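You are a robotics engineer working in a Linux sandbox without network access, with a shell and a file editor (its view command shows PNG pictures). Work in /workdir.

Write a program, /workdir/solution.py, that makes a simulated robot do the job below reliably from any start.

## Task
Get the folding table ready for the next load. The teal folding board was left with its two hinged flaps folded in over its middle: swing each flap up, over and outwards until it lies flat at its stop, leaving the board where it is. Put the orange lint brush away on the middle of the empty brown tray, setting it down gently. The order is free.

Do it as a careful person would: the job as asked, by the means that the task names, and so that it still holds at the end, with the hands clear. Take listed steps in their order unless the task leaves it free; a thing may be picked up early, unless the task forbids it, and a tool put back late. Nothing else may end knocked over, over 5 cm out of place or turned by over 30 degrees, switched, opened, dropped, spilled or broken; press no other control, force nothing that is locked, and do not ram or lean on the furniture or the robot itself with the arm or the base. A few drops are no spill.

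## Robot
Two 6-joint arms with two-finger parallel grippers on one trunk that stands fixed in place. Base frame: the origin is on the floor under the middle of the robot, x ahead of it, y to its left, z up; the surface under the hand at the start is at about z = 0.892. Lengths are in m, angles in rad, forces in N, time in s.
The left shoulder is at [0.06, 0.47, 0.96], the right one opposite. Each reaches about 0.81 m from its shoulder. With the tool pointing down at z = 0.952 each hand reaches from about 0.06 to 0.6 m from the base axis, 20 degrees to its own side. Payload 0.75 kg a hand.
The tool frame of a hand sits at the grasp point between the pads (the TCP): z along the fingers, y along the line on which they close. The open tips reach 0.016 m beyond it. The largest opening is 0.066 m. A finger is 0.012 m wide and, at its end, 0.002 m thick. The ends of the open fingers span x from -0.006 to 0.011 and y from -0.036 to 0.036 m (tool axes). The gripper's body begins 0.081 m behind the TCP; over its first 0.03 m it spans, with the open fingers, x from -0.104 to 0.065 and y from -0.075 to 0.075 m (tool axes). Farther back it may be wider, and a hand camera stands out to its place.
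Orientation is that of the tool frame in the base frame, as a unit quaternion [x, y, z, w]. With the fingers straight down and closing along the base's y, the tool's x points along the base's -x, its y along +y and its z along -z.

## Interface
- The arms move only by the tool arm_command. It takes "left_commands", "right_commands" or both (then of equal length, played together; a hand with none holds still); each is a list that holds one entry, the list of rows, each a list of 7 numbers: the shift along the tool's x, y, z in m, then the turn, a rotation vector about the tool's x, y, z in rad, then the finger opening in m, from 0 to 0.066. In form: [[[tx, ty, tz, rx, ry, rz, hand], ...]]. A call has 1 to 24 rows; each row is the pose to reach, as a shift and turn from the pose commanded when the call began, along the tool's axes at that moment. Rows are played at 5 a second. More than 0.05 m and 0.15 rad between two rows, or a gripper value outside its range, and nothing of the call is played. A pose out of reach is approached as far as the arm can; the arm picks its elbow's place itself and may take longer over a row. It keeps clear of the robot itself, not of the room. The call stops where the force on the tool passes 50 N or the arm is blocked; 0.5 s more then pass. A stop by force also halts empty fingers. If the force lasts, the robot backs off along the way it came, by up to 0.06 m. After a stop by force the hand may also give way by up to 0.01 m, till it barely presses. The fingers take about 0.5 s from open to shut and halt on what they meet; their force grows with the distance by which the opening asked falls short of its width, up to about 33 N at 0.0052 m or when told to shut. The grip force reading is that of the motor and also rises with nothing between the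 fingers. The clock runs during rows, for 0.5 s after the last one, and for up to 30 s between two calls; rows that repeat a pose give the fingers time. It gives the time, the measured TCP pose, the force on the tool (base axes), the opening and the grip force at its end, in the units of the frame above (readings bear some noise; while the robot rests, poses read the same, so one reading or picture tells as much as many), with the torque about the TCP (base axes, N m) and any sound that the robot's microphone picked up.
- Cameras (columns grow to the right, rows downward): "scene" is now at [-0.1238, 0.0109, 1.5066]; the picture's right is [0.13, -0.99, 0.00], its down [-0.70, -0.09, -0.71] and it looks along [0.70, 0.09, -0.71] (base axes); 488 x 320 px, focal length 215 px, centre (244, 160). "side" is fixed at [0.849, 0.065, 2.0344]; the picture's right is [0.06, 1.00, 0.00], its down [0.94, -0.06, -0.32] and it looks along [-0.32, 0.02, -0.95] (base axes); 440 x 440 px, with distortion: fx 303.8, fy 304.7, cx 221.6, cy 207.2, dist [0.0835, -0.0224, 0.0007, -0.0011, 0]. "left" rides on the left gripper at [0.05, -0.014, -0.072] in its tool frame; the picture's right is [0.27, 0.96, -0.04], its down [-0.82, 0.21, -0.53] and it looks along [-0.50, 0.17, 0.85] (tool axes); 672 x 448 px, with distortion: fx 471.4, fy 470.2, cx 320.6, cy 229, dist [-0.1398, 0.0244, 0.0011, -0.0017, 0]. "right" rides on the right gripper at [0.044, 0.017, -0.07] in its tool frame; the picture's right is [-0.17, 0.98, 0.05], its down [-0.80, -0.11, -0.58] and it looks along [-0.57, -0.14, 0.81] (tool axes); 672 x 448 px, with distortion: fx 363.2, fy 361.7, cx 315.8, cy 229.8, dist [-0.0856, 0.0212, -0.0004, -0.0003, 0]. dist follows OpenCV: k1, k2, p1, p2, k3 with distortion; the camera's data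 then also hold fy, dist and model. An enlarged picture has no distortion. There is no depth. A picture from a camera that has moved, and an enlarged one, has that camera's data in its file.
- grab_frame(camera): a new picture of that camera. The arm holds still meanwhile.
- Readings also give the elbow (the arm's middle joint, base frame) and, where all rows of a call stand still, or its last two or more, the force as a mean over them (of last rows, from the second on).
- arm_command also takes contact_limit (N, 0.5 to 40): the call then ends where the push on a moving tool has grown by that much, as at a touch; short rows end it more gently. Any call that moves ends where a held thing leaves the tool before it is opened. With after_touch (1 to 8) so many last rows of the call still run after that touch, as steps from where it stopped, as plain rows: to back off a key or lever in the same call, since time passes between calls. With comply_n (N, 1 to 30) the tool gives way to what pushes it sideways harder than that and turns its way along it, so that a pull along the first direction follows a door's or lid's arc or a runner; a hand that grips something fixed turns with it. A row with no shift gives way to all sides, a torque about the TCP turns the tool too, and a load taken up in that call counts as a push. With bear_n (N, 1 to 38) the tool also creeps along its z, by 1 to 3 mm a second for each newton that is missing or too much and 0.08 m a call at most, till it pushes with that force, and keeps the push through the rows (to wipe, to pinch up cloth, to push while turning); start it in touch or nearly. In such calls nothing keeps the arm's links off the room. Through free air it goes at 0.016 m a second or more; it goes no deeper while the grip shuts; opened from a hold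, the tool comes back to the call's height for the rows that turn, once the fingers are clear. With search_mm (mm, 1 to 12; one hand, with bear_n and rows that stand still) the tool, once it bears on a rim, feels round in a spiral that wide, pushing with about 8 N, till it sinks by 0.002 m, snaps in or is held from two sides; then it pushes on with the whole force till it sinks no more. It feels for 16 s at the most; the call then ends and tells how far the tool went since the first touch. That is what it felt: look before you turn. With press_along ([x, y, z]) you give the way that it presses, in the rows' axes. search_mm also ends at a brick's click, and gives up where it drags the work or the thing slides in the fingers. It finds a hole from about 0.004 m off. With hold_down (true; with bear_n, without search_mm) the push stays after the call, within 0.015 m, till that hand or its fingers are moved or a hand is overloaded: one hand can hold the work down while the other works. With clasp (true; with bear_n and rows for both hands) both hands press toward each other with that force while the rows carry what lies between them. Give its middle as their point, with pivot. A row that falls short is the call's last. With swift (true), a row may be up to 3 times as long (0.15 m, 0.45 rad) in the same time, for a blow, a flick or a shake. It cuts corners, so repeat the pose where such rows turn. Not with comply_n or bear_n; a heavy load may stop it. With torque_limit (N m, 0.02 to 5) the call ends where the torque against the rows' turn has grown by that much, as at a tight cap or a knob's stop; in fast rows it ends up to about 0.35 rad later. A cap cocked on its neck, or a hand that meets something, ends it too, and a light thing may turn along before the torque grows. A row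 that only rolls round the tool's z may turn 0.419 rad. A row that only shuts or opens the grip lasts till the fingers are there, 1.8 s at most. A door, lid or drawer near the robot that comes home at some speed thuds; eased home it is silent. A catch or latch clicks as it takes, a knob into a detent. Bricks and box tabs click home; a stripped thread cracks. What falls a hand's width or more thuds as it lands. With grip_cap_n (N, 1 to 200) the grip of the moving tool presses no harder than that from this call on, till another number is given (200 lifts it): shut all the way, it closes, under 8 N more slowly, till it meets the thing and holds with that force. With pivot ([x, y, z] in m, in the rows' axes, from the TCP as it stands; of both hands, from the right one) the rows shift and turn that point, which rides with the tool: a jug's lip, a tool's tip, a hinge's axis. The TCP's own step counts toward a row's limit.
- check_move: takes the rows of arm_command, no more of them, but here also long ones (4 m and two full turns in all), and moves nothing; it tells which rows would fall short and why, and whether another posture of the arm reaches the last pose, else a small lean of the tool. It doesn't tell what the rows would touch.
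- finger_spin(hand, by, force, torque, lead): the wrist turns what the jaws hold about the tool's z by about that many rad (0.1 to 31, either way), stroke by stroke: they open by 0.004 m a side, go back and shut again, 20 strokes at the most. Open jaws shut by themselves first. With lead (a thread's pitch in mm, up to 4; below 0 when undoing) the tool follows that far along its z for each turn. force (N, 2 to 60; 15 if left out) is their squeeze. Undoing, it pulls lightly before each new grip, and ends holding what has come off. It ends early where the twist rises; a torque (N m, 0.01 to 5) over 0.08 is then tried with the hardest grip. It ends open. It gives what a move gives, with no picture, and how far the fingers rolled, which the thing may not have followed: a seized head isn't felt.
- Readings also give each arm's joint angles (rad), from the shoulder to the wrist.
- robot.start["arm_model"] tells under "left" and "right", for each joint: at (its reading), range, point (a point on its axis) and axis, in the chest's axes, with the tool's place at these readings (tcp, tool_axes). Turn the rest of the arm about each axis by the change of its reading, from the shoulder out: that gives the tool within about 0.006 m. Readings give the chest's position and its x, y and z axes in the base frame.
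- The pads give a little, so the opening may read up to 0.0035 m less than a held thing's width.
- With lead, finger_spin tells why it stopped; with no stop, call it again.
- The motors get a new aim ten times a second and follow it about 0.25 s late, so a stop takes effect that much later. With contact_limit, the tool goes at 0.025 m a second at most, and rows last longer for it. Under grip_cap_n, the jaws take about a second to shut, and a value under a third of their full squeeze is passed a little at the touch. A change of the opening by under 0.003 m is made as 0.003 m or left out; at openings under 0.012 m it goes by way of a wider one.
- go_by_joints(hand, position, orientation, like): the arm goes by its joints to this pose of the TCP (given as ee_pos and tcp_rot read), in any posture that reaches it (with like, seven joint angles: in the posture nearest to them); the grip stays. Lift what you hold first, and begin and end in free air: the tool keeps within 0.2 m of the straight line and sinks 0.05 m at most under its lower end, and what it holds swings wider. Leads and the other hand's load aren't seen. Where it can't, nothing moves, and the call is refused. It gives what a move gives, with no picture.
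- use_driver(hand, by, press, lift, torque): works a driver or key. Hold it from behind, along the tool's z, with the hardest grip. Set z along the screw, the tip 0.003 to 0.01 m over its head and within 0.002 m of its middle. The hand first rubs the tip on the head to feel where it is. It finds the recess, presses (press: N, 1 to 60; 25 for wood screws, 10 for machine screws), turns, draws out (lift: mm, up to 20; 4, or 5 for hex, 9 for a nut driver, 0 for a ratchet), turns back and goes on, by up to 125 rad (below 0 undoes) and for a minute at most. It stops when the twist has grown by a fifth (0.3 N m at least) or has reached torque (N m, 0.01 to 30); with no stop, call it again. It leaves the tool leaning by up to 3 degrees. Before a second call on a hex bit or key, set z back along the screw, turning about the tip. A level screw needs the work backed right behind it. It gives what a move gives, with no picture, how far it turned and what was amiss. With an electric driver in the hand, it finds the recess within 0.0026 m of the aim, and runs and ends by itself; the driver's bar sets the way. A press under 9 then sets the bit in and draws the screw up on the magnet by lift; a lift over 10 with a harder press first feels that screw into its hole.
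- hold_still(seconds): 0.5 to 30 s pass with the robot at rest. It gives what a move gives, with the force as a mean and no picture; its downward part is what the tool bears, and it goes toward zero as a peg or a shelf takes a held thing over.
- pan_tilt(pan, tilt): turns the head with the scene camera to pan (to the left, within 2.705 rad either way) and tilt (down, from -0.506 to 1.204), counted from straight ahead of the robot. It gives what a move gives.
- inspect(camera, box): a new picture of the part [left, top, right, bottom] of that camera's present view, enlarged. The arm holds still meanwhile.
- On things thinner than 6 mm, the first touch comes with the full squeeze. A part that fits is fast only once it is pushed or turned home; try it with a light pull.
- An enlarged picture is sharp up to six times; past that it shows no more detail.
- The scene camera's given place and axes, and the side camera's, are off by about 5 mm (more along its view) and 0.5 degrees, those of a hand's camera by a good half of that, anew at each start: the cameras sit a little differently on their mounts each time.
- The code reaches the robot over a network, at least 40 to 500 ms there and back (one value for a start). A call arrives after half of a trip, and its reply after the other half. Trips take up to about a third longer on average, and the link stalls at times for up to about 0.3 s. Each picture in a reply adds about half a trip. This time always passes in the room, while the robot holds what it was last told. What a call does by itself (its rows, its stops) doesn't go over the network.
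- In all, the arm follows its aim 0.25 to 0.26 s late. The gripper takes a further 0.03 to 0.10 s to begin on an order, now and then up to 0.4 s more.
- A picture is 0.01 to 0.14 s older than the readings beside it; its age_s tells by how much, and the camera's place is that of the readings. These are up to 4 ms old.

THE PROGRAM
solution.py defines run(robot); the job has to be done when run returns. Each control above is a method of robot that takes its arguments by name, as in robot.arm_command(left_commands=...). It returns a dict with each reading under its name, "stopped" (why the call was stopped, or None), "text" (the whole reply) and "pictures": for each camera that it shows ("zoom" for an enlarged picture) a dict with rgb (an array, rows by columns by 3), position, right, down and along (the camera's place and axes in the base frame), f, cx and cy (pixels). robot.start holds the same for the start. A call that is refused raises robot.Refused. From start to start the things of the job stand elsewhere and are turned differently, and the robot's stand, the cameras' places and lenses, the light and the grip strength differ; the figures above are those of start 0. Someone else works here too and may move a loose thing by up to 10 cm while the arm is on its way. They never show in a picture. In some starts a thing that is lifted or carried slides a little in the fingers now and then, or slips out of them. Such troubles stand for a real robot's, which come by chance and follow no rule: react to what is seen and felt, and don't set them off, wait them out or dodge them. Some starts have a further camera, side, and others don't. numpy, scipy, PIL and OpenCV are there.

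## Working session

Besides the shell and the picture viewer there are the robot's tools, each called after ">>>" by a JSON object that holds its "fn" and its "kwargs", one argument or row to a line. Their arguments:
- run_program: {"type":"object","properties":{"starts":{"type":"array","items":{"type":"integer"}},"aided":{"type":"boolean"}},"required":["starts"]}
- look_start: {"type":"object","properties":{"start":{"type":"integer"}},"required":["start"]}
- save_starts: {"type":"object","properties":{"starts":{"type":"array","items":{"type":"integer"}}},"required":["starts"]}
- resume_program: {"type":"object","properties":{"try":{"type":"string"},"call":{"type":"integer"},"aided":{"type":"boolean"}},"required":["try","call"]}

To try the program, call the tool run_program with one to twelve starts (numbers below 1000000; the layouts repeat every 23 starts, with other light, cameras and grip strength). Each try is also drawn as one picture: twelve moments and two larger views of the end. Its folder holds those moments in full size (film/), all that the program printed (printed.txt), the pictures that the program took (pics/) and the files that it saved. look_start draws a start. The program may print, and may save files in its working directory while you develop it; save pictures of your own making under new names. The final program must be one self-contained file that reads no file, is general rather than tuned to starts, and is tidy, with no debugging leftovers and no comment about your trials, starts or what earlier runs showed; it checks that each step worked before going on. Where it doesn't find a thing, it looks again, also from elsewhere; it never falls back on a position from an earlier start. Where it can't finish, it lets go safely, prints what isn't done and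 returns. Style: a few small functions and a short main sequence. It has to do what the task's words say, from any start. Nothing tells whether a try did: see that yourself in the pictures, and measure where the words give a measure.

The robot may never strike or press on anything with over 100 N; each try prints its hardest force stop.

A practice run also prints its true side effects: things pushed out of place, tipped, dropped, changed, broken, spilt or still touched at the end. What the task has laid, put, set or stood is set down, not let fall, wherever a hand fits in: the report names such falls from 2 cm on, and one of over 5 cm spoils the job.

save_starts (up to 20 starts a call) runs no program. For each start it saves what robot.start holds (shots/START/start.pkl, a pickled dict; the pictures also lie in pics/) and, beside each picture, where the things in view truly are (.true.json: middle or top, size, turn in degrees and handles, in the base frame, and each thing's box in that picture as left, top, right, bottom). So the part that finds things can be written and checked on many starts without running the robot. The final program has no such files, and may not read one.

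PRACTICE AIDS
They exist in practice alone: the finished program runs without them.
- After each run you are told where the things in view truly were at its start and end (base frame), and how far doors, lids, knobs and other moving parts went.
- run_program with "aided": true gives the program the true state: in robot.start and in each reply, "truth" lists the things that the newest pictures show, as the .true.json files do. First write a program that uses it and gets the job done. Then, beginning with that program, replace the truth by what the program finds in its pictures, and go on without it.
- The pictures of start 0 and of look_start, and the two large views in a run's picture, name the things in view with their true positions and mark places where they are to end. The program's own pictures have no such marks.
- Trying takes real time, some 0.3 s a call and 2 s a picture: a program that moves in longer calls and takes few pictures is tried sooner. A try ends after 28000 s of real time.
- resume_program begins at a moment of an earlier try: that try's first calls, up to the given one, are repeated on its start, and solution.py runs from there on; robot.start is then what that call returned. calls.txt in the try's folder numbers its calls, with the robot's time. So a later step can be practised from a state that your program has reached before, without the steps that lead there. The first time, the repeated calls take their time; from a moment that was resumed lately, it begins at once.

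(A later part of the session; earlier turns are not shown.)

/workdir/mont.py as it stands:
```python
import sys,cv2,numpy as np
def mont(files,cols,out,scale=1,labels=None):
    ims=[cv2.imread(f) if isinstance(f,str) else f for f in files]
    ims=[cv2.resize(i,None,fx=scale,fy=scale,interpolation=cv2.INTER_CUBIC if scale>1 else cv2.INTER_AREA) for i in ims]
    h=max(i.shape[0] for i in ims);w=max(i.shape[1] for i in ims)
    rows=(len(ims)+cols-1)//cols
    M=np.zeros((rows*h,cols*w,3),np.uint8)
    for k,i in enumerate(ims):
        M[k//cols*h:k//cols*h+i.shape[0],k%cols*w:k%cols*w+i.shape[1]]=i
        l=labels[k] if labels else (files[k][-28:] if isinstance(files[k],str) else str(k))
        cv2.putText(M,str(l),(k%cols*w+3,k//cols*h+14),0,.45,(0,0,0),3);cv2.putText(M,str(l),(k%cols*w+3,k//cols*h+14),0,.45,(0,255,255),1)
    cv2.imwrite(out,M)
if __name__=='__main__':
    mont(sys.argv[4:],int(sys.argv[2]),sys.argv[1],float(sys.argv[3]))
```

View /workdir/v/a.png

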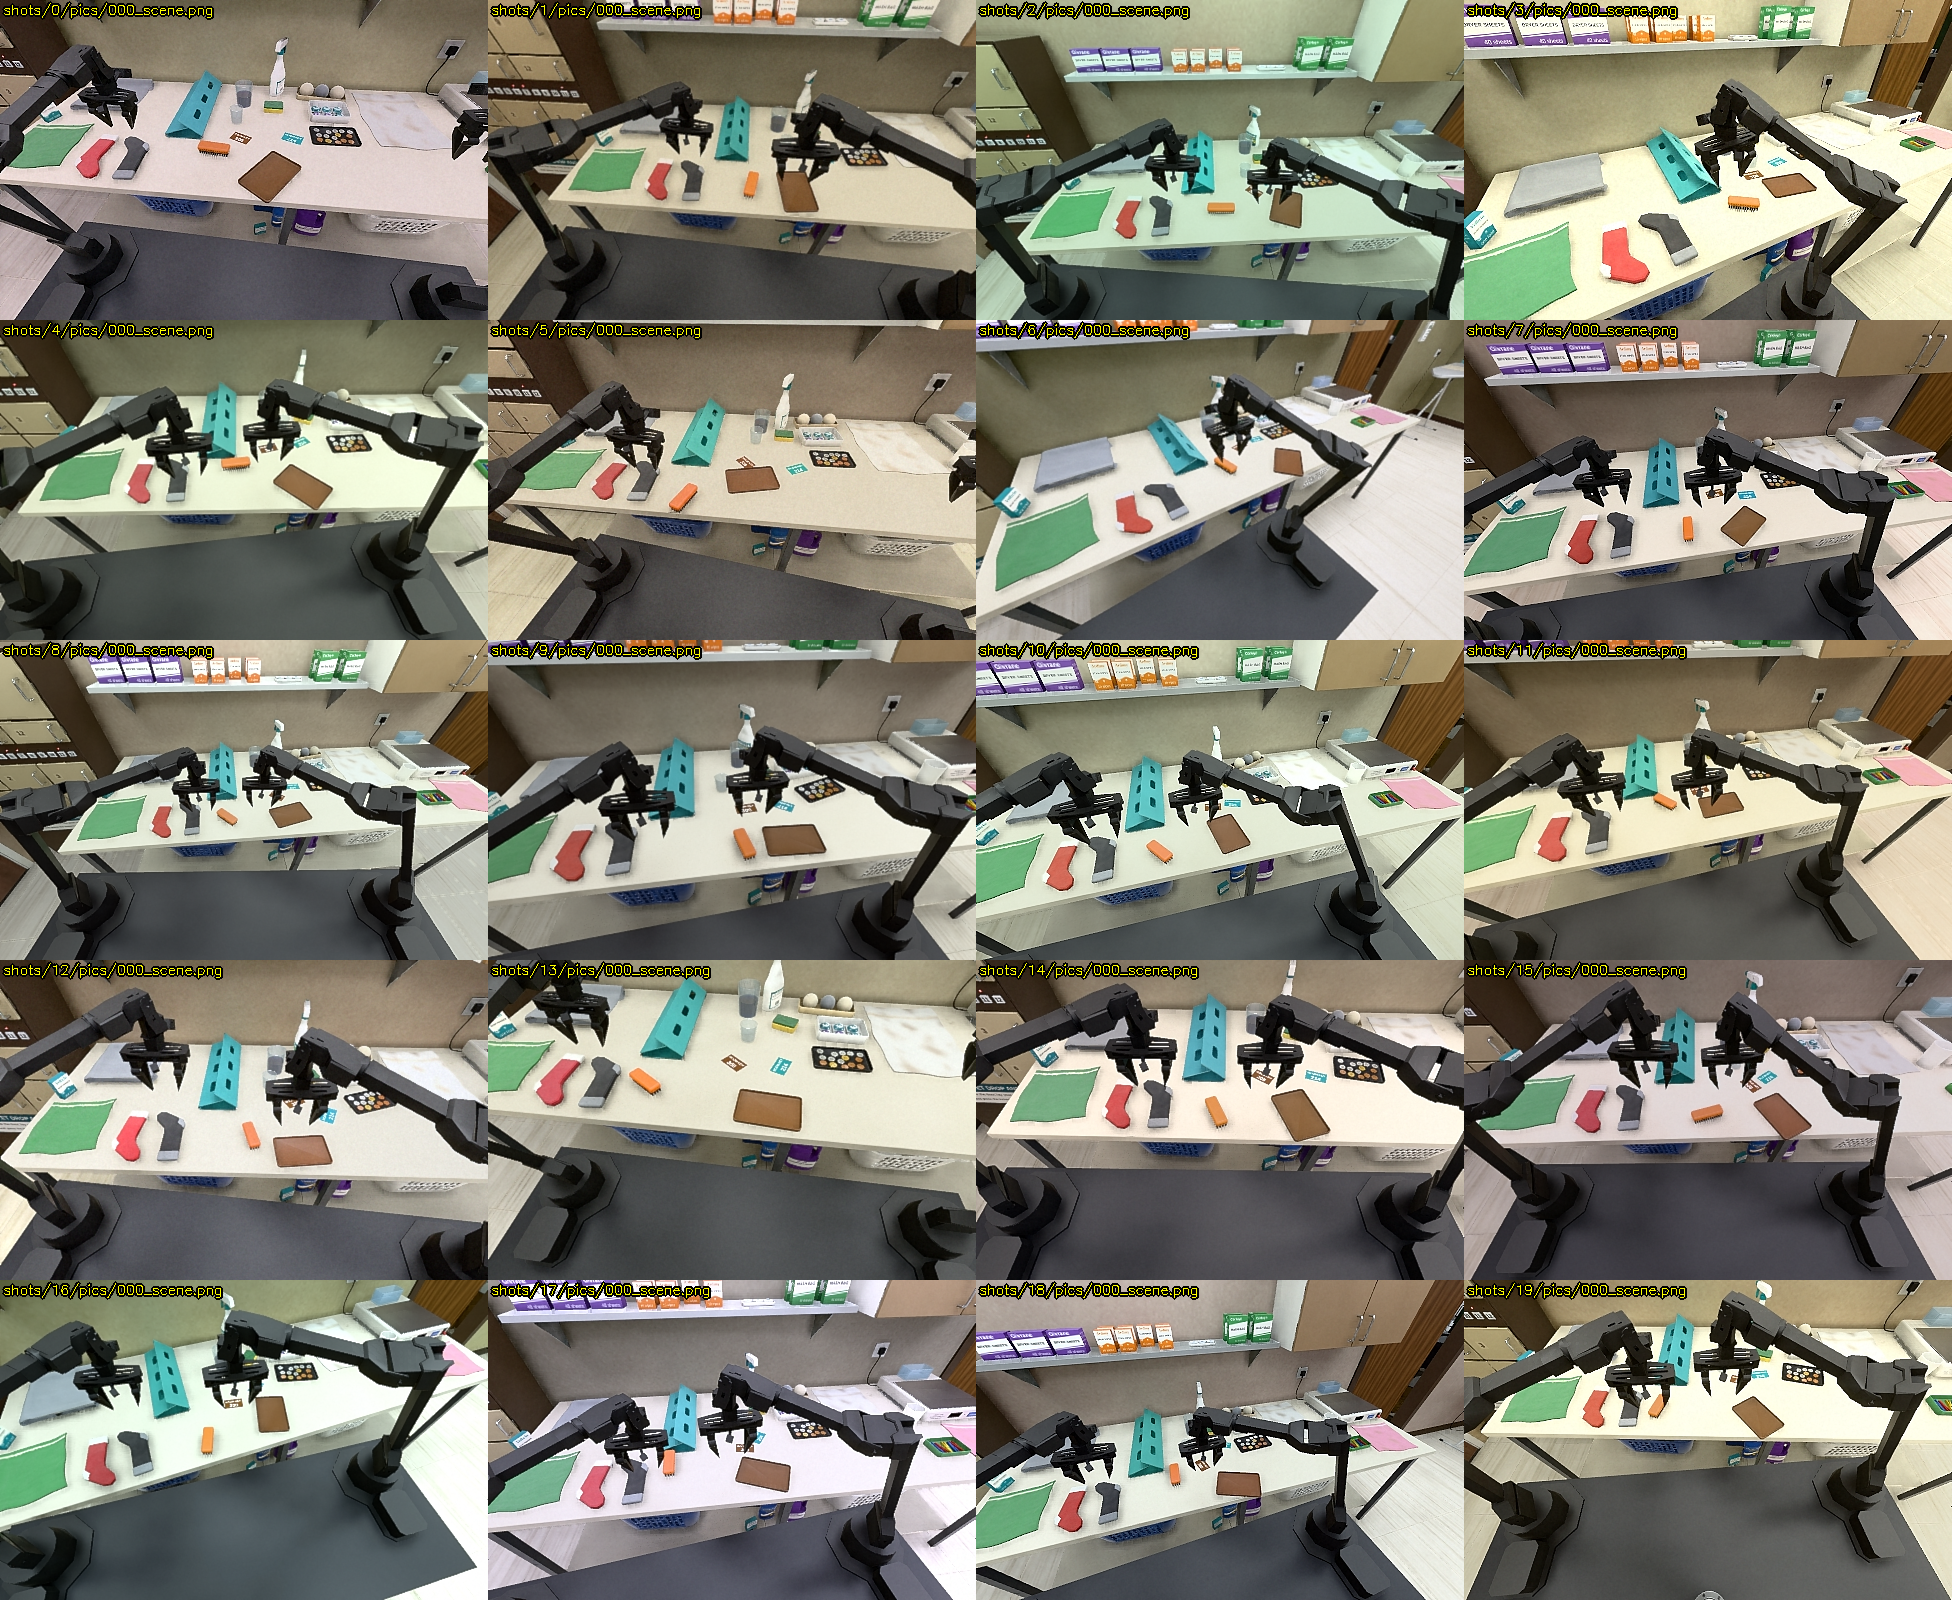

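View /workdir/v/b.png

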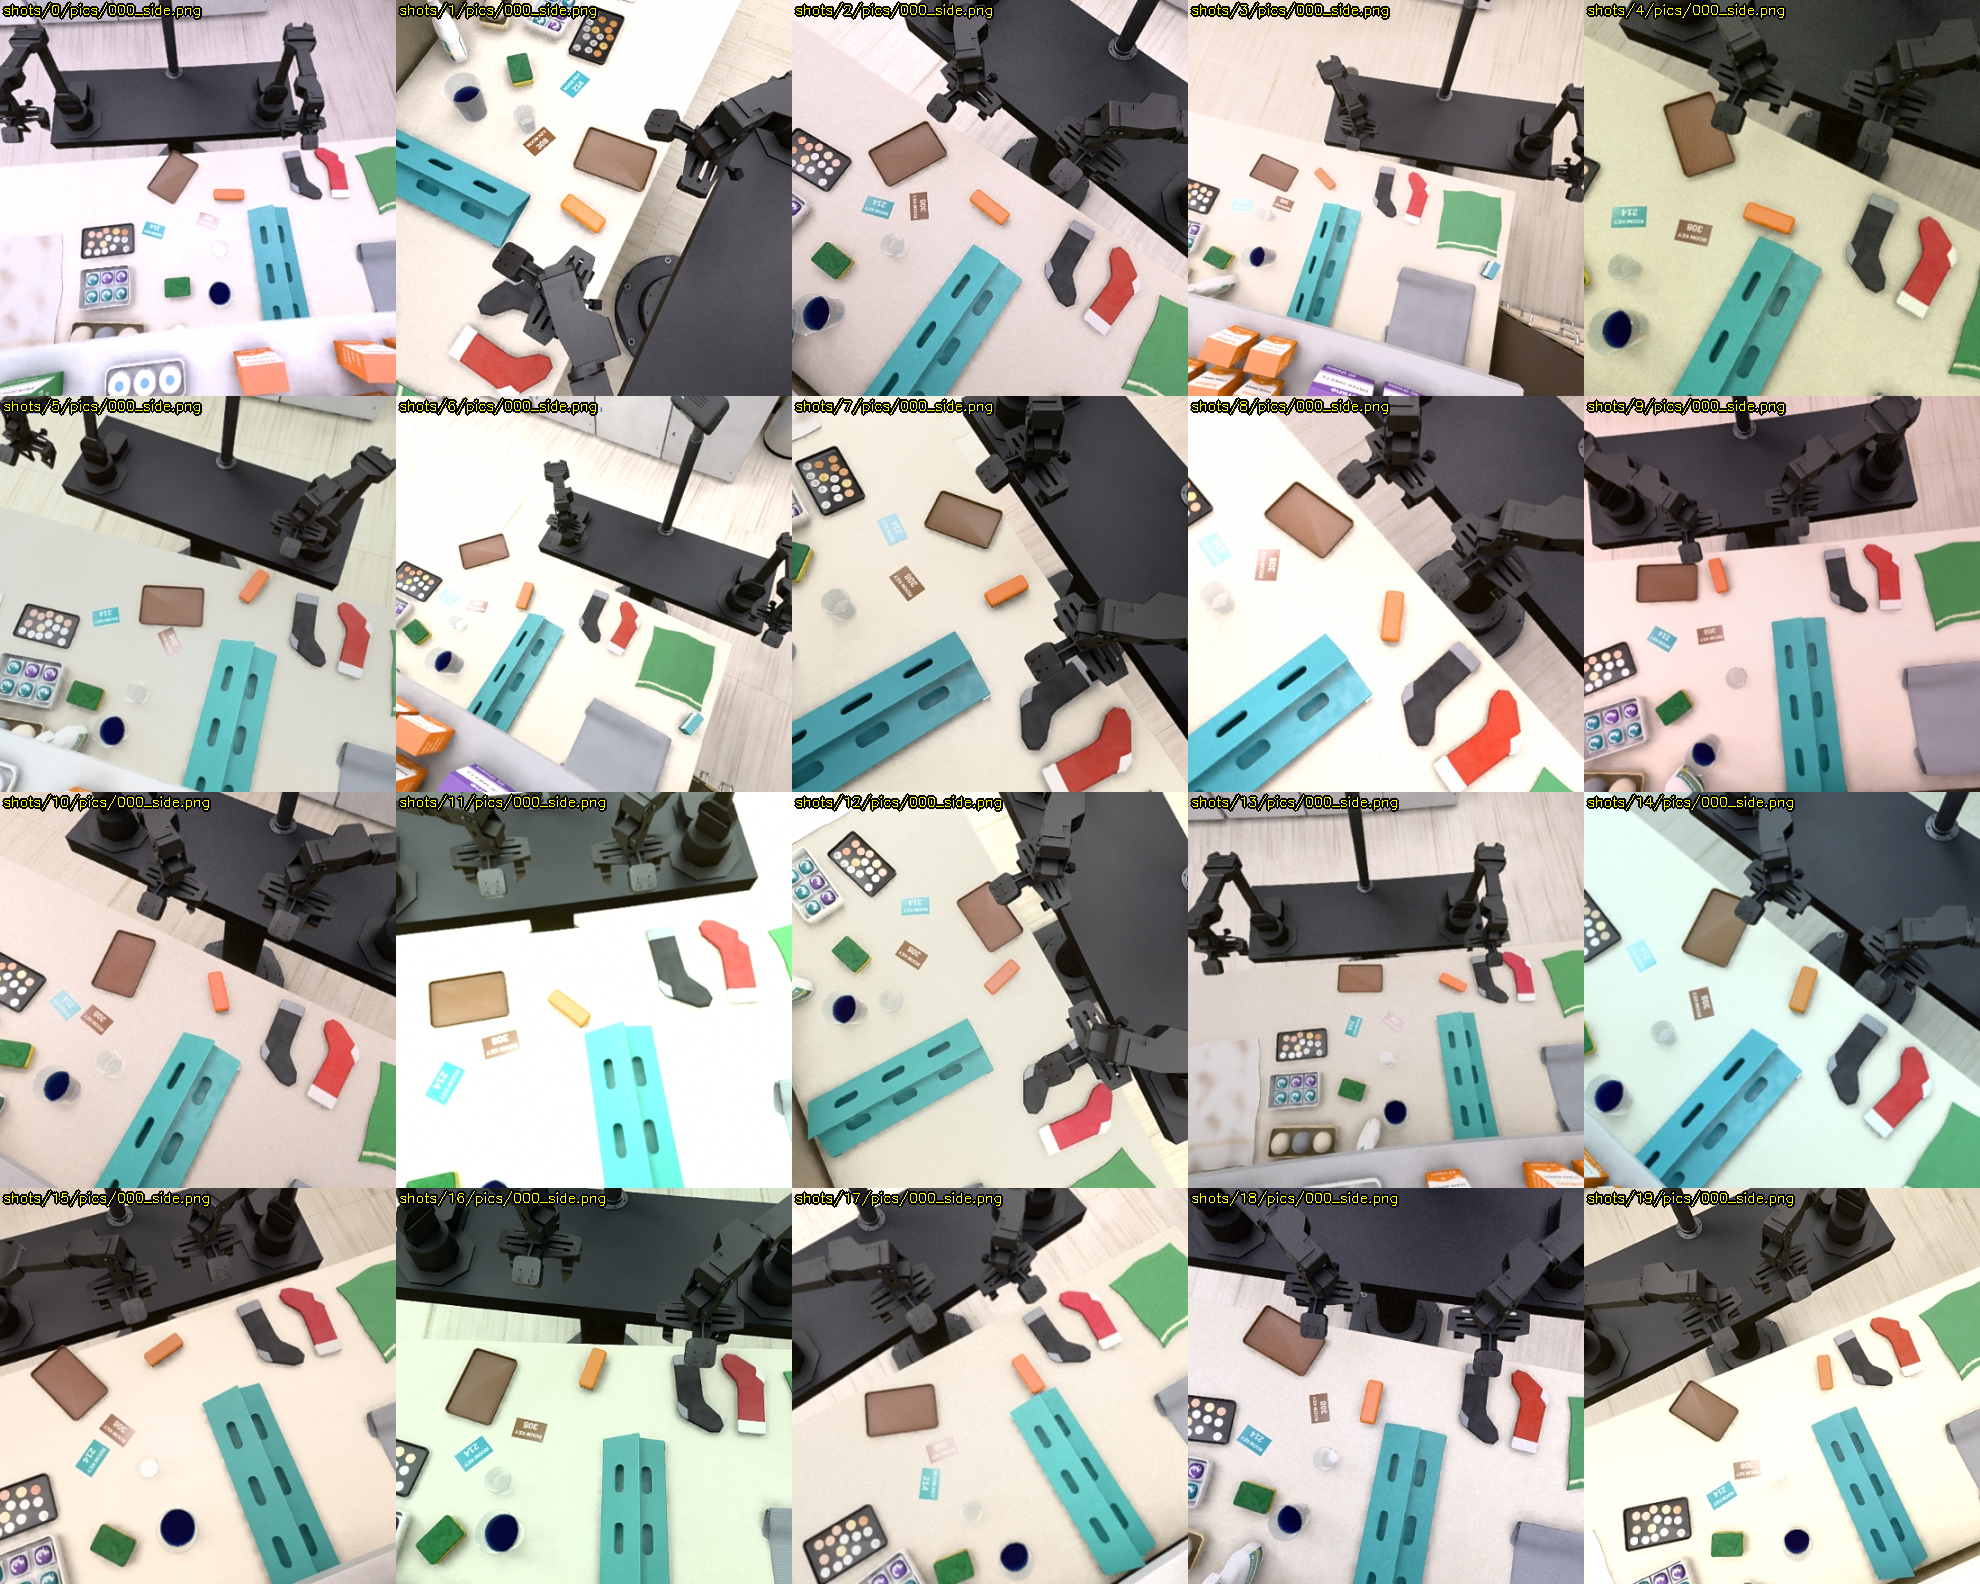

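```bash
cd /workdir; cat > solution.py <<'E'
import numpy as np, os, sys, time, pickle
from scipy.spatial.transform import Rotation as Rot
def show(tag,r):
    print('-----',tag); print(r['text']); print('keys',[k for k in r], 'pics',{k:{a:(b.shape if a=='rgb' else b) for a,b in v.items()} for k,v in r['pictures'].items()})
def run(robot):
    print(os.getcwd(), os.listdir('.'), sys.version, os.cpu_count())
    show('inspect',robot.inspect(camera='scene',box=[150,60,250,160]))
    show('inspect',robot.inspect(camera='scene',box=[60,60,160,140]))
    show('inspect',robot.inspect(camera='scene',box=[120,60,364,220]))
    show('inspect',robot.inspect(camera='side',box=[230,190,360,320]))
    show('check',robot.check_move(left_commands=[[[0,0,0.02,0,0,0,0.066],[-0.6,0,0.02,0,0,0,0.066]]]))
    show('still',robot.arm_command(left_commands=[[[0,0,0,0,0,0,0.066]]*2]))
    show('move',robot.arm_command(left_commands=[[[0,-0.02*i,0,0,0,0,0.066] for i in range(1,5)]]))
    show('move',robot.arm_command(left_commands=[[[-0.015*i,0,0.02*i,0,-0.1*i,0,0.066] for i in range(1,7)]]))
    show('hold',robot.hold_still(seconds=1))
    show('grab',robot.grab_frame(camera='left'))
    show('inspect',robot.inspect(camera='side',box=[230,130,360,260]))
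    show('close',robot.arm_command(left_commands=[[[0,0,0,0,0,0,0.0]]]))
    show('grab',robot.grab_frame(camera='left'))
    show('pan',robot.pan_tilt(pan=0.5,tilt=0.7))
    show('inspect',robot.inspect(camera='scene',box=[124,100,304,220]))
    t=time.process_time(); a=np.random.rand(300,300)
    for i in range(2000000): pass
    print('cpu',time.process_time()-t)
E
```

```text
(no output)
```

>>> {"fn": "run_program", "kwargs": {
  "starts": [0],
  "aided": true
}}

```text
start 0: the program ran to its end; ended at 12 s after 15 calls; force stops 0; side effects: none; picture: runs/002_start0/film.png
truly, at the start (base frame, m): folding board right flap middle [0.839, 0.339, 0.948], turned to 140.8 degrees (shut 0.0, open 160.0); folding board left flap middle [0.837, 0.404, 0.931], turned to 160.0 degrees (shut 0.0, open 160.0); lint brush middle [0.512, 0.216, 0.911], turned -95.0 degrees; amenity tray middle [0.409, -0.02, 0.899], turned 145.0 degrees; sock pair middle [0.435, 0.536, 0.901]; sock pair middle [0.436, 0.688, 0.901]; laundry token middle [0.64, -0.359, 0.897], turned 103.0 degrees
truly, at the end (base frame, m): folding board right flap middle [0.839, 0.339, 0.948], turned to 140.8 degrees (shut 0.0, open 160.0); folding board left flap middle [0.837, 0.404, 0.931], turned to 160.0 degrees (shut 0.0, open 160.0); lint brush middle [0.512, 0.216, 0.911], turned -95.0 degrees; amenity tray middle [0.409, -0.02, 0.899], turned 145.0 degrees; sock pair middle [0.435, 0.536, 0.901]; room key card middle [0.615, 0.12, 0.892], turned -113.0 degrees; sock pair middle [0.436, 0.688, 0.901]; dosing cup middle [0.738, 0.156, 0.93], turned 114.0 degrees; folding board middle [0.838, 0.378, 0.895], turned 91.0 degrees; laundry token middle [0.64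, -0.359, 0.897], turned 103.0 degrees
truly, parts that move: folding board right flap turns from 0 (shut) to 160 (open) degrees: 140.8 at the start, 140.8 to 140.8 on the way, 140.8 at the end; folding board left flap turns from 0 (shut) to 160 (open) degrees: 160 at the start, 160 to 160 on the way, 160 at the end
tcp_rot', 'left_wrist_force', 'left_mean force', 'left_ft_torque', 'left_gripper_width', 'left_grasp_force', 'left_joint angles', 'left_elbow', 'right_ee_pos', 'right_tcp_rot', 'right_wrist_force', 'right_mean force', 'right_ft_torque', 'right_gripper_width', 'right_grasp_force', 'right_joint angles', 'right_elbow', "left joints allow a turn about the tool's z of", 'chest position', 'chest axes', 'head pan, tilt', 'truth', 'pictures'] pics {}
----- grab
taken
keys ['stopped', 'text', 'taken', 'truth', 'pictures'] pics {'left': {'position': array([0.3735, 0.3568, 1.0379]), 'right': array([-0.2474,  0.9613, -0.1214]), 'down': array([0.3821, 0.212 , 0.8994]), 'along': array([ 0.8904,  0.1762, -0.4198]), 'f': 471.4, 'cx': 320.6, 'cy': 229.0, 'fy': 470.2, 'dist': array([-0.1398,  0.0244,  0.0011, -0.0017,  0.    ]), 'model': 'radial', 'age_s': 0.022, 'rgb': (448, 672, 3)}}
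----- pan
t: 12.0
left_ee_pos: [0.4554, 0.3715, 1.0063]
left_tcp_rot: [0.0, 0.955, 0.002, 0.296]
left_wrist_force: [-0.3, -0.2, 5.8]
left_ft_torque: [0.12, 0.34, 0.15]
left_gripper_width: 0.0
left_grasp_force: 25.6
left_joint angles: [0.339, -0.148, 0.0, 2.039, -0.3, 0.702, 0.513]
left_elbow: [0.0739, 0.4649, 1.2651]
right_ee_pos: [0.2999, -0.4706, 1.1571]
right_tcp_rot: [0.001, 1.0, -0.001, -0.005]
right_wrist_force: [0.4, 0.3, -1.5]
right_ft_torque: [-0.06, -0.37, -0.02]
right_gripper_width: 0.0659
right_grasp_force: 0.0
right_joint angles: [-0.002, -0.337, 0.0, 1.588, -0.002, 1.901, 0.0]
right_elbow: [0.0172, -0.47, 1.2632]
chest position: [-0.0, 0.0001, 0.96]
chest axes: [[1.0, 0.0, 0.0], [0.0, 1.0, 0.0], [0.0, 0.0, 1.0]]
head pan, tilt: [0.499, 0.7]
keys ['stopped', 'text', 't', 'left_ee_pos', 'left_tcp_rot', 'left_wrist_force', 'left_ft_torque', 'left_gripper_width', 'left_grasp_force', 'left_joint angles', 'left_elbow', 'right_ee_pos', 'right_tcp_rot', 'right_wrist_force', 'right_ft_torque', 'right_gripper_width', 'right_grasp_force', 'right_joint angles', 'right_elbow', 'chest position', 'chest axes', 'head pan, tilt', 'truth', 'pictures'] pics {}
----- inspect
2.67 times; it has an f, cx and cy of its own
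keys ['stopped', 'text', '2.67 times; it has an f, cx and cy of its own', 'truth', 'pictures'] pics {'zoom': {'position': array([-0.13  ,  0.0419,  1.5138]), 'right': array([ 0.4785, -0.8781,  0.    ]), 'down': array([-0.5661, -0.3085, -0.7644]), 'along': array([ 0.6712,  0.3657, -0.6447]), 'f': 574.0, 'cx': 324.0, 'cy': 160.0, 'age_s': 0.035, 'rgb': (320, 488, 3)}}
cpu 0.047020956
```

```bash
cd /workdir; ls -R runs/002_start0; grep -v -e '^right_' -e '^chest' runs/002_start0/printed.txt | cut -c1-700 | head -120; cat runs/002_start0/calls.txt
```

```text
runs/002_start0:
calls.txt
film
film.png
pics
printed.txt
solution.py

runs/002_start0/film:
00_0s.png
01_0s.png
02_6s.png
03_6s.png
04_6s.png
05_6s.png
06_12s.png
07_12s.png
08_12s.png
09_12s.png
10_12s.png
11_12s.png

runs/002_start0/pics:
000_left.json
000_left.png
000_right.json
000_right.png
000_scene.json
000_scene.png
000_side.json
000_side.png
001_zoom.json
001_zoom.png
002_zoom.json
002_zoom.png
003_zoom.json
003_zoom.png
004_zoom.json
004_zoom.png
011_left.json
011_left.png
012_zoom.json
012_zoom.png
014_left.json
014_left.png
017_zoom.json
017_zoom.png
/workdir/runs/002_start0 ['.link', 'solution.py', 'printed.txt', 'pics'] 3.13.15 (main, Aug  5 2026, 12:25:43) [GCC 15.3.0] 2
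----- inspect
3.20 times; it has an f, cx and cy of its own
keys ['stopped', 'text', '3.20 times; it has an f, cx and cy of its own', 'truth', 'pictures'] pics {'zoom': {'position': array([-0.1238,  0.0109,  1.5066]), 'right': array([ 0.1305, -0.9915,  0.    ]), 'down': array([-0.7005, -0.0922, -0.7076]), 'along': array([ 0.7016,  0.0923, -0.7066]), 'f': 688.8, 'cx': 384.8, 'cy': 320.0, 'age_s': 0.019, 'rgb': (320, 488, 3)}}
----- inspect
4.00 times; it has an f, cx and cy of its own
keys ['stopped', 'text', '4.00 times; it has an f, cx and cy of its own', 'truth', 'pictures'] pics {'zoom': {'position': array([-0.1238,  0.0109,  1.5066]), 'right': array([ 0.1305, -0.9915,  0.    ]), 'down': array([-0.7005, -0.0922, -0.7076]), 'along': array([ 0.7016,  0.0923, -0.7066]), 'f': 861.0, 'cx': 780.0, 'cy': 400.0, 'age_s': 0.035, 'rgb': (320, 488, 3)}}
----- inspect
2.00 times; it has an f, cx and cy of its own
keys ['stopped', 'text', '2.00 times; it has an f, cx and cy of its own', 'truth', 'pictures'] pics {'zoom': {'position': array([-0.1238,  0.0109,  1.5066]), 'right': array([ 0.1305, -0.9915,  0.    ]), 'down': array([-0.7005, -0.0922, -0.7076]), 'along': array([ 0.7016,  0.0923, -0.7066]), 'f': 430.5, 'cx': 248.0, 'cy': 200.0, 'age_s': 0.027, 'rgb': (320, 488, 3)}}
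----- inspect
3.43 times; it has an f, cx and cy of its own
keys ['stopped', 'text', '3.43 times; it has an f, cx and cy of its own', 'truth', 'pictures'] pics {'zoom': {'position': array([0.849 , 0.065 , 2.0344]), 'right': array([0.0646, 0.9979, 0.    ]), 'down': array([ 0.9442, -0.0612, -0.3237]), 'along': array([-0.323 ,  0.0209, -0.9462]), 'f': 1041.3, 'cx': -28.3, 'cy': 58.8, 'age_s': 0.017, 'rgb': (440, 440, 3)}}
----- check
left hand would fall short: row 2 (row 2: joint 5 at its end (1 is at the shoulder); short by 0.408 m and 0.0 rad; no clear posture reaches the last pose from here)
keys ['stopped', 'text', 'left hand would fall short', 'truth', 'pictures'] pics {}
----- still
t: 2.7
left_ee_pos: [0.3669, 0.4512, 1.1213]
left_tcp_rot: [0.0, 1.0, 0.002, -0.005]
left_wrist_force: [2.4, 1.1, 0.8]
left_mean force: [2.51, 1.36, 1.52]
left_ft_torque: [-0.08, 0.08, -0.07]
left_gripper_width: 0.0659
left_grasp_force: 0.1
left_joint angles: [0.063, -0.148, 0.0, 1.532, -0.002, 1.768, 0.061]
left_elbow: [0.075, 0.4689, 1.2662]
left joints allow a turn about the tool's z of: [2.967, -2.967]
head pan, tilt: [0.131, 0.785]
keys ['stopped', 'text', 't', 'left_ee_pos', 'left_tcp_rot', 'left_wrist_force', 'left_mean force', 'left_ft_torque', 'left_gripper_width', 'left_grasp_force', 'left_joint angles', 'left_elbow', 'right_ee_pos', 'right_tcp_rot', 'right_wrist_force', 'right_mean force', 'right_ft_torque', 'right_gripper_width', 'right_grasp_force', 'right_joint angles', 'right_elbow', "left joints allow a turn about the tool's z of", 'chest position', 'chest axes', 'head pan, tilt', 'truth', 'pictures'] pics {}
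----- move
t: 4.3
left_ee_pos: [0.3654, 0.3731, 1.1237]
left_tcp_rot: [0.0, 1.0, 0.003, -0.002]
left_wrist_force: [-11.5, 4.5, -11.3]
left_ft_torque: [-0.18, -0.29, -0.02]
left_gripper_width: 0.0659
left_grasp_force: 0.0
left_joint angles: [0.309, -0.108, 0.0, 1.482, -0.003, 1.773, 0.309]
left_elbow: [0.0859, 0.4619, 1.2648]
left joints allow a turn about the tool's z of: [3.316, -2.618]
head pan, tilt: [0.131, 0.785]
keys ['stopped', 'text', 't', 'left_ee_pos', 'left_tcp_rot', 'left_wrist_force', 'left_ft_torque', 'left_gripper_width', 'left_grasp_force', 'left_joint angles', 'left_elbow', 'right_ee_pos', 'right_tcp_rot', 'right_wrist_force', 'right_ft_torque', 'right_gripper_width', 'right_grasp_force', 'right_joint angles', 'right_elbow', "left joints allow a turn about the tool's z of", 'chest position', 'chest axes', 'head pan, tilt', 'truth', 'pictures'] pics {}
----- move
t: 6.4
left_ee_pos: [0.4555, 0.371, 1.0073]
left_tcp_rot: [-0.003, 0.956, 0.001, 0.295]
left_wrist_force: [2.4, 0.2, 6.4]
left_ft_torque: [0.06, 0.31, 0.15]
left_gripper_width: 0.0659
left_grasp_force: 0.1
left_joint angles: [0.339, -0.148, 0.0, 2.033, -0.295, 0.707, 0.513]
left_elbow: [0.0739, 0.4649, 1.2651]
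left joints allow a turn about the tool's z of: [3.491, -2.443]
head pan, tilt: [0.131, 0.785]
keys ['stopped', 'text', 't', 'left_ee_pos', 'left_tcp_rot', 'left_wrist_force', 'left_ft_torque', 'left_gripper_width', 'left_grasp_force', 'left_joint angles', 'left_elbow', 'right_ee_pos', 'right_tcp_rot', 'right_wrist_force', 'right_ft_torque', 'right_gripper_width', 'right_grasp_force', 'right_joint angles', 'right_elbow', "left joints allow a turn about the tool's z of", 'chest position', 'chest axes', 'head pan, tilt', 'truth', 'pictures'] pics {}
----- hold
t: 8.1
left_ee_pos: [0.4556, 0.3717, 1.0075]
left_tcp_rot: [-0.003, 0.955, 0.002, 0.296]
left_wrist_force: [2.5, 1.4, 7.3]
left_mean force: [1.53, 0.22, 6.97]
left_ft_torque: [0.07, 0.4, 0.09]
left_gripper_width: 0.0659
left_grasp_force: 0.1
left_joint angles: [0.339, -0.148, 0.0, 2.035, -0.3, 0.705, 0.518]
left_elbow: [0.0739, 0.4649, 1.2651]
head pan, tilt: [0.131, 0.785]
keys ['stopped', 'text', 't', 'left_ee_pos', 'left_tcp_rot', 'left_wrist_force', 'left_mean force', 'left_ft_torque', 'left_gripper_width', 'left_grasp_force', 'left_joint angles', 'left_elbow', 'right_ee_pos', 'right_tcp_rot', 'right_wrist_force', 'right_mean force', 'right_ft_torque', 'right_gripper_width', 'right_grasp_force', 'right_joint angles', 'right_elbow', 'chest position', 'chest axes', 'head pan, tilt', 'truth', 'pictures'] pics {}
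----- grab
taken
keys ['stopped', 'text', 'taken', 'truth', 'pictures'] pics {'left': {'position': array([0.3735, 0.3563, 1.0393]), 'right': array([-0.2524,  0.9597, -0.1231]), 'down': array([0.3815, 0.2156, 0.8989]), 'along': array([ 0.8893,  0.1799, -0.4205]), 'f': 471.4, 'cx': 320.6, 'cy': 229.0, 'fy': 470.2, 'dist': array([-0.1398,  0.0244,  0.0011, -0.0017,  0.    ]), 'model': 'radial', 'age_s': 0.036, 'rgb': (448, 672, 3)}}
----- inspect
3.41 times; it has an f, cx and cy of its own
keys ['stopped', 'text', '3.41 times; it has an f, cx and cy of its own', 'truth', 'pictures'] pics {'zoom': {'position': array([0.849 , 0.065 , 2.0344]), 'right': array([0.0646, 0.9979, 0.    ]), 'down': array([ 0.9442, -0.0612, -0.3237]), 'along': array([-0.323 ,  0.0209, -0.9462]), 'f': 1034.7, 'cx': -26.7, 'cy': 260.9, 'age_s': 0.014, 'rgb': (440, 440, 3)}}
----- close
t: 10.2
left_ee_pos: [0.4554, 0.3715, 1.0063]
left_tcp_rot: [0.0, 0.955, 0.002, 0.296]
left_wrist_force: [0.8, 0.5, 6.3]
left_mean force: [1.27, -0.17, 6.01]
left_ft_torque: [0.11, 0.33, 0.07]
left_gripper_width: 0.0
left_grasp_force: 25.2
left_joint angles: [0.339, -0.148, 0.0, 2.039, -0.3, 0.702, 0.513]
left_elbow: [0.0739, 0.4649, 1.2651]
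left joints allow a turn about the tool's z of: [3.491, -2.443]
head pan, tilt: [0.131, 0.785]
keys ['stopped', 'text', 't', 'left_ee_pos', 'left_tcp_rot', 'left_wrist_force', 'left_mean force', 'left_ft_torque', 'left_gripper_width', 'left_grasp_force', 'left_joint angles', 'left_elbow', 'right_ee_pos', 'right_tcp_rot', 'right_wrist_force', 'right_mean force', 'right_ft_torque', 'right_gripper_width', 'right_grasp_force', 'right_joint angles', 'right_elbow', "left joints allow a turn about the tool's z of", 'chest position', 'chest axes', 'head pan, tilt', 'truth', 'pictures'] pics {}
----- grab
taken
keys ['stopped', 'text', 'taken', 'truth', 'pictures'] pics {'left': {'position': array([0.3735, 0.3568, 1.0379]), 'right': array([-0.2474,  0.9613, -0.1214]), 'down': array([0.3821, 0.212 , 0.8994]), 'along': array([ 0.8904,  0.1762, -0.4198]), 'f': 471.4, 'cx': 320.6, 'cy': 229.0, 'fy': 470.2, 'dist': array([-0.1398,  0.0244,  0.0011, -0.0017,  0.    ]), 'model': 'radial', 'age_s': 0.022, 'rgb': (448, 672, 3)}}
----- pan
t: 12.0
left_ee_pos: [0.4554, 0.3715, 1.0063]
left_tcp_rot: [0.0, 0.955, 0.002, 0.296]
left_wrist_force: [-0.3, -0.2, 5.8]
left_ft_torque: [0.12, 0.34, 0.15]
left_gripper_width: 0.0
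left_grasp_force: 25.6
left_joint angles: [0.339, -0.148, 0.0, 2.039, -0.3, 0.702, 0.513]
left_elbow: [0.0739, 0.4649, 1.2651]
head pan, tilt: [0.499, 0.7]
keys ['stopped', 'text', 't', 'left_ee_pos', 'left_tcp_rot', 'left_wrist_force', 'left_ft_torque', 'left_gripper_width', 'left_grasp_force', 'left_joint angles', 'left_elbow', 'right_ee_pos', 'right_tcp_rot', 'right_wrist_force', 'right_ft_torque', 'right_gripper_width', 'right_grasp_force', 'right_joint angles', 'right_elbow', 'chest position', 'chest axes', 'head pan, tilt', 'truth', 'pictures'] pics {}
----- inspect
2.67 times; it has an f, cx and cy of its own
keys ['stopped', 'text', '2.67 times; it has an f, cx and cy of its own', 'truth', 'pictures'] pics {'zoom': {'position': array([-0.13  ,  0.0419,  1.5138]), 'right': array([ 0.4785, -0.8781,  0.    ]), 'down': array([-0.5661, -0.3085, -0.7644]), 'along': array([ 0.6712,  0.3657, -0.6447]), 'f': 574.0, 'cx': 324.0, 'cy': 160.0, 'age_s': 0.035, 'rgb': (320, 488, 3)}}
cpu 0.047020956
1 0.2 s inspect
2 0.5 s inspect
3 0.9 s inspect
4 1.2 s inspect
5 1.6 s check_move
6 2.7 s arm_command
7 4.3 s arm_command
8 6.4 s arm_command
9 8.1 s hold_still
10 8.4 s grab_frame
11 8.7 s inspect
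12 10.2 s arm_command
13 10.4 s grab_frame
14 12.0 s pan_tilt
15 12.3 s inspect
```

```bash
cd /workdir; python3 mont.py v/a.png 3 1 runs/002_start0/pics/0{01,02,03,04,11,12,14,17}_*.png
```

```text
(no output)
```

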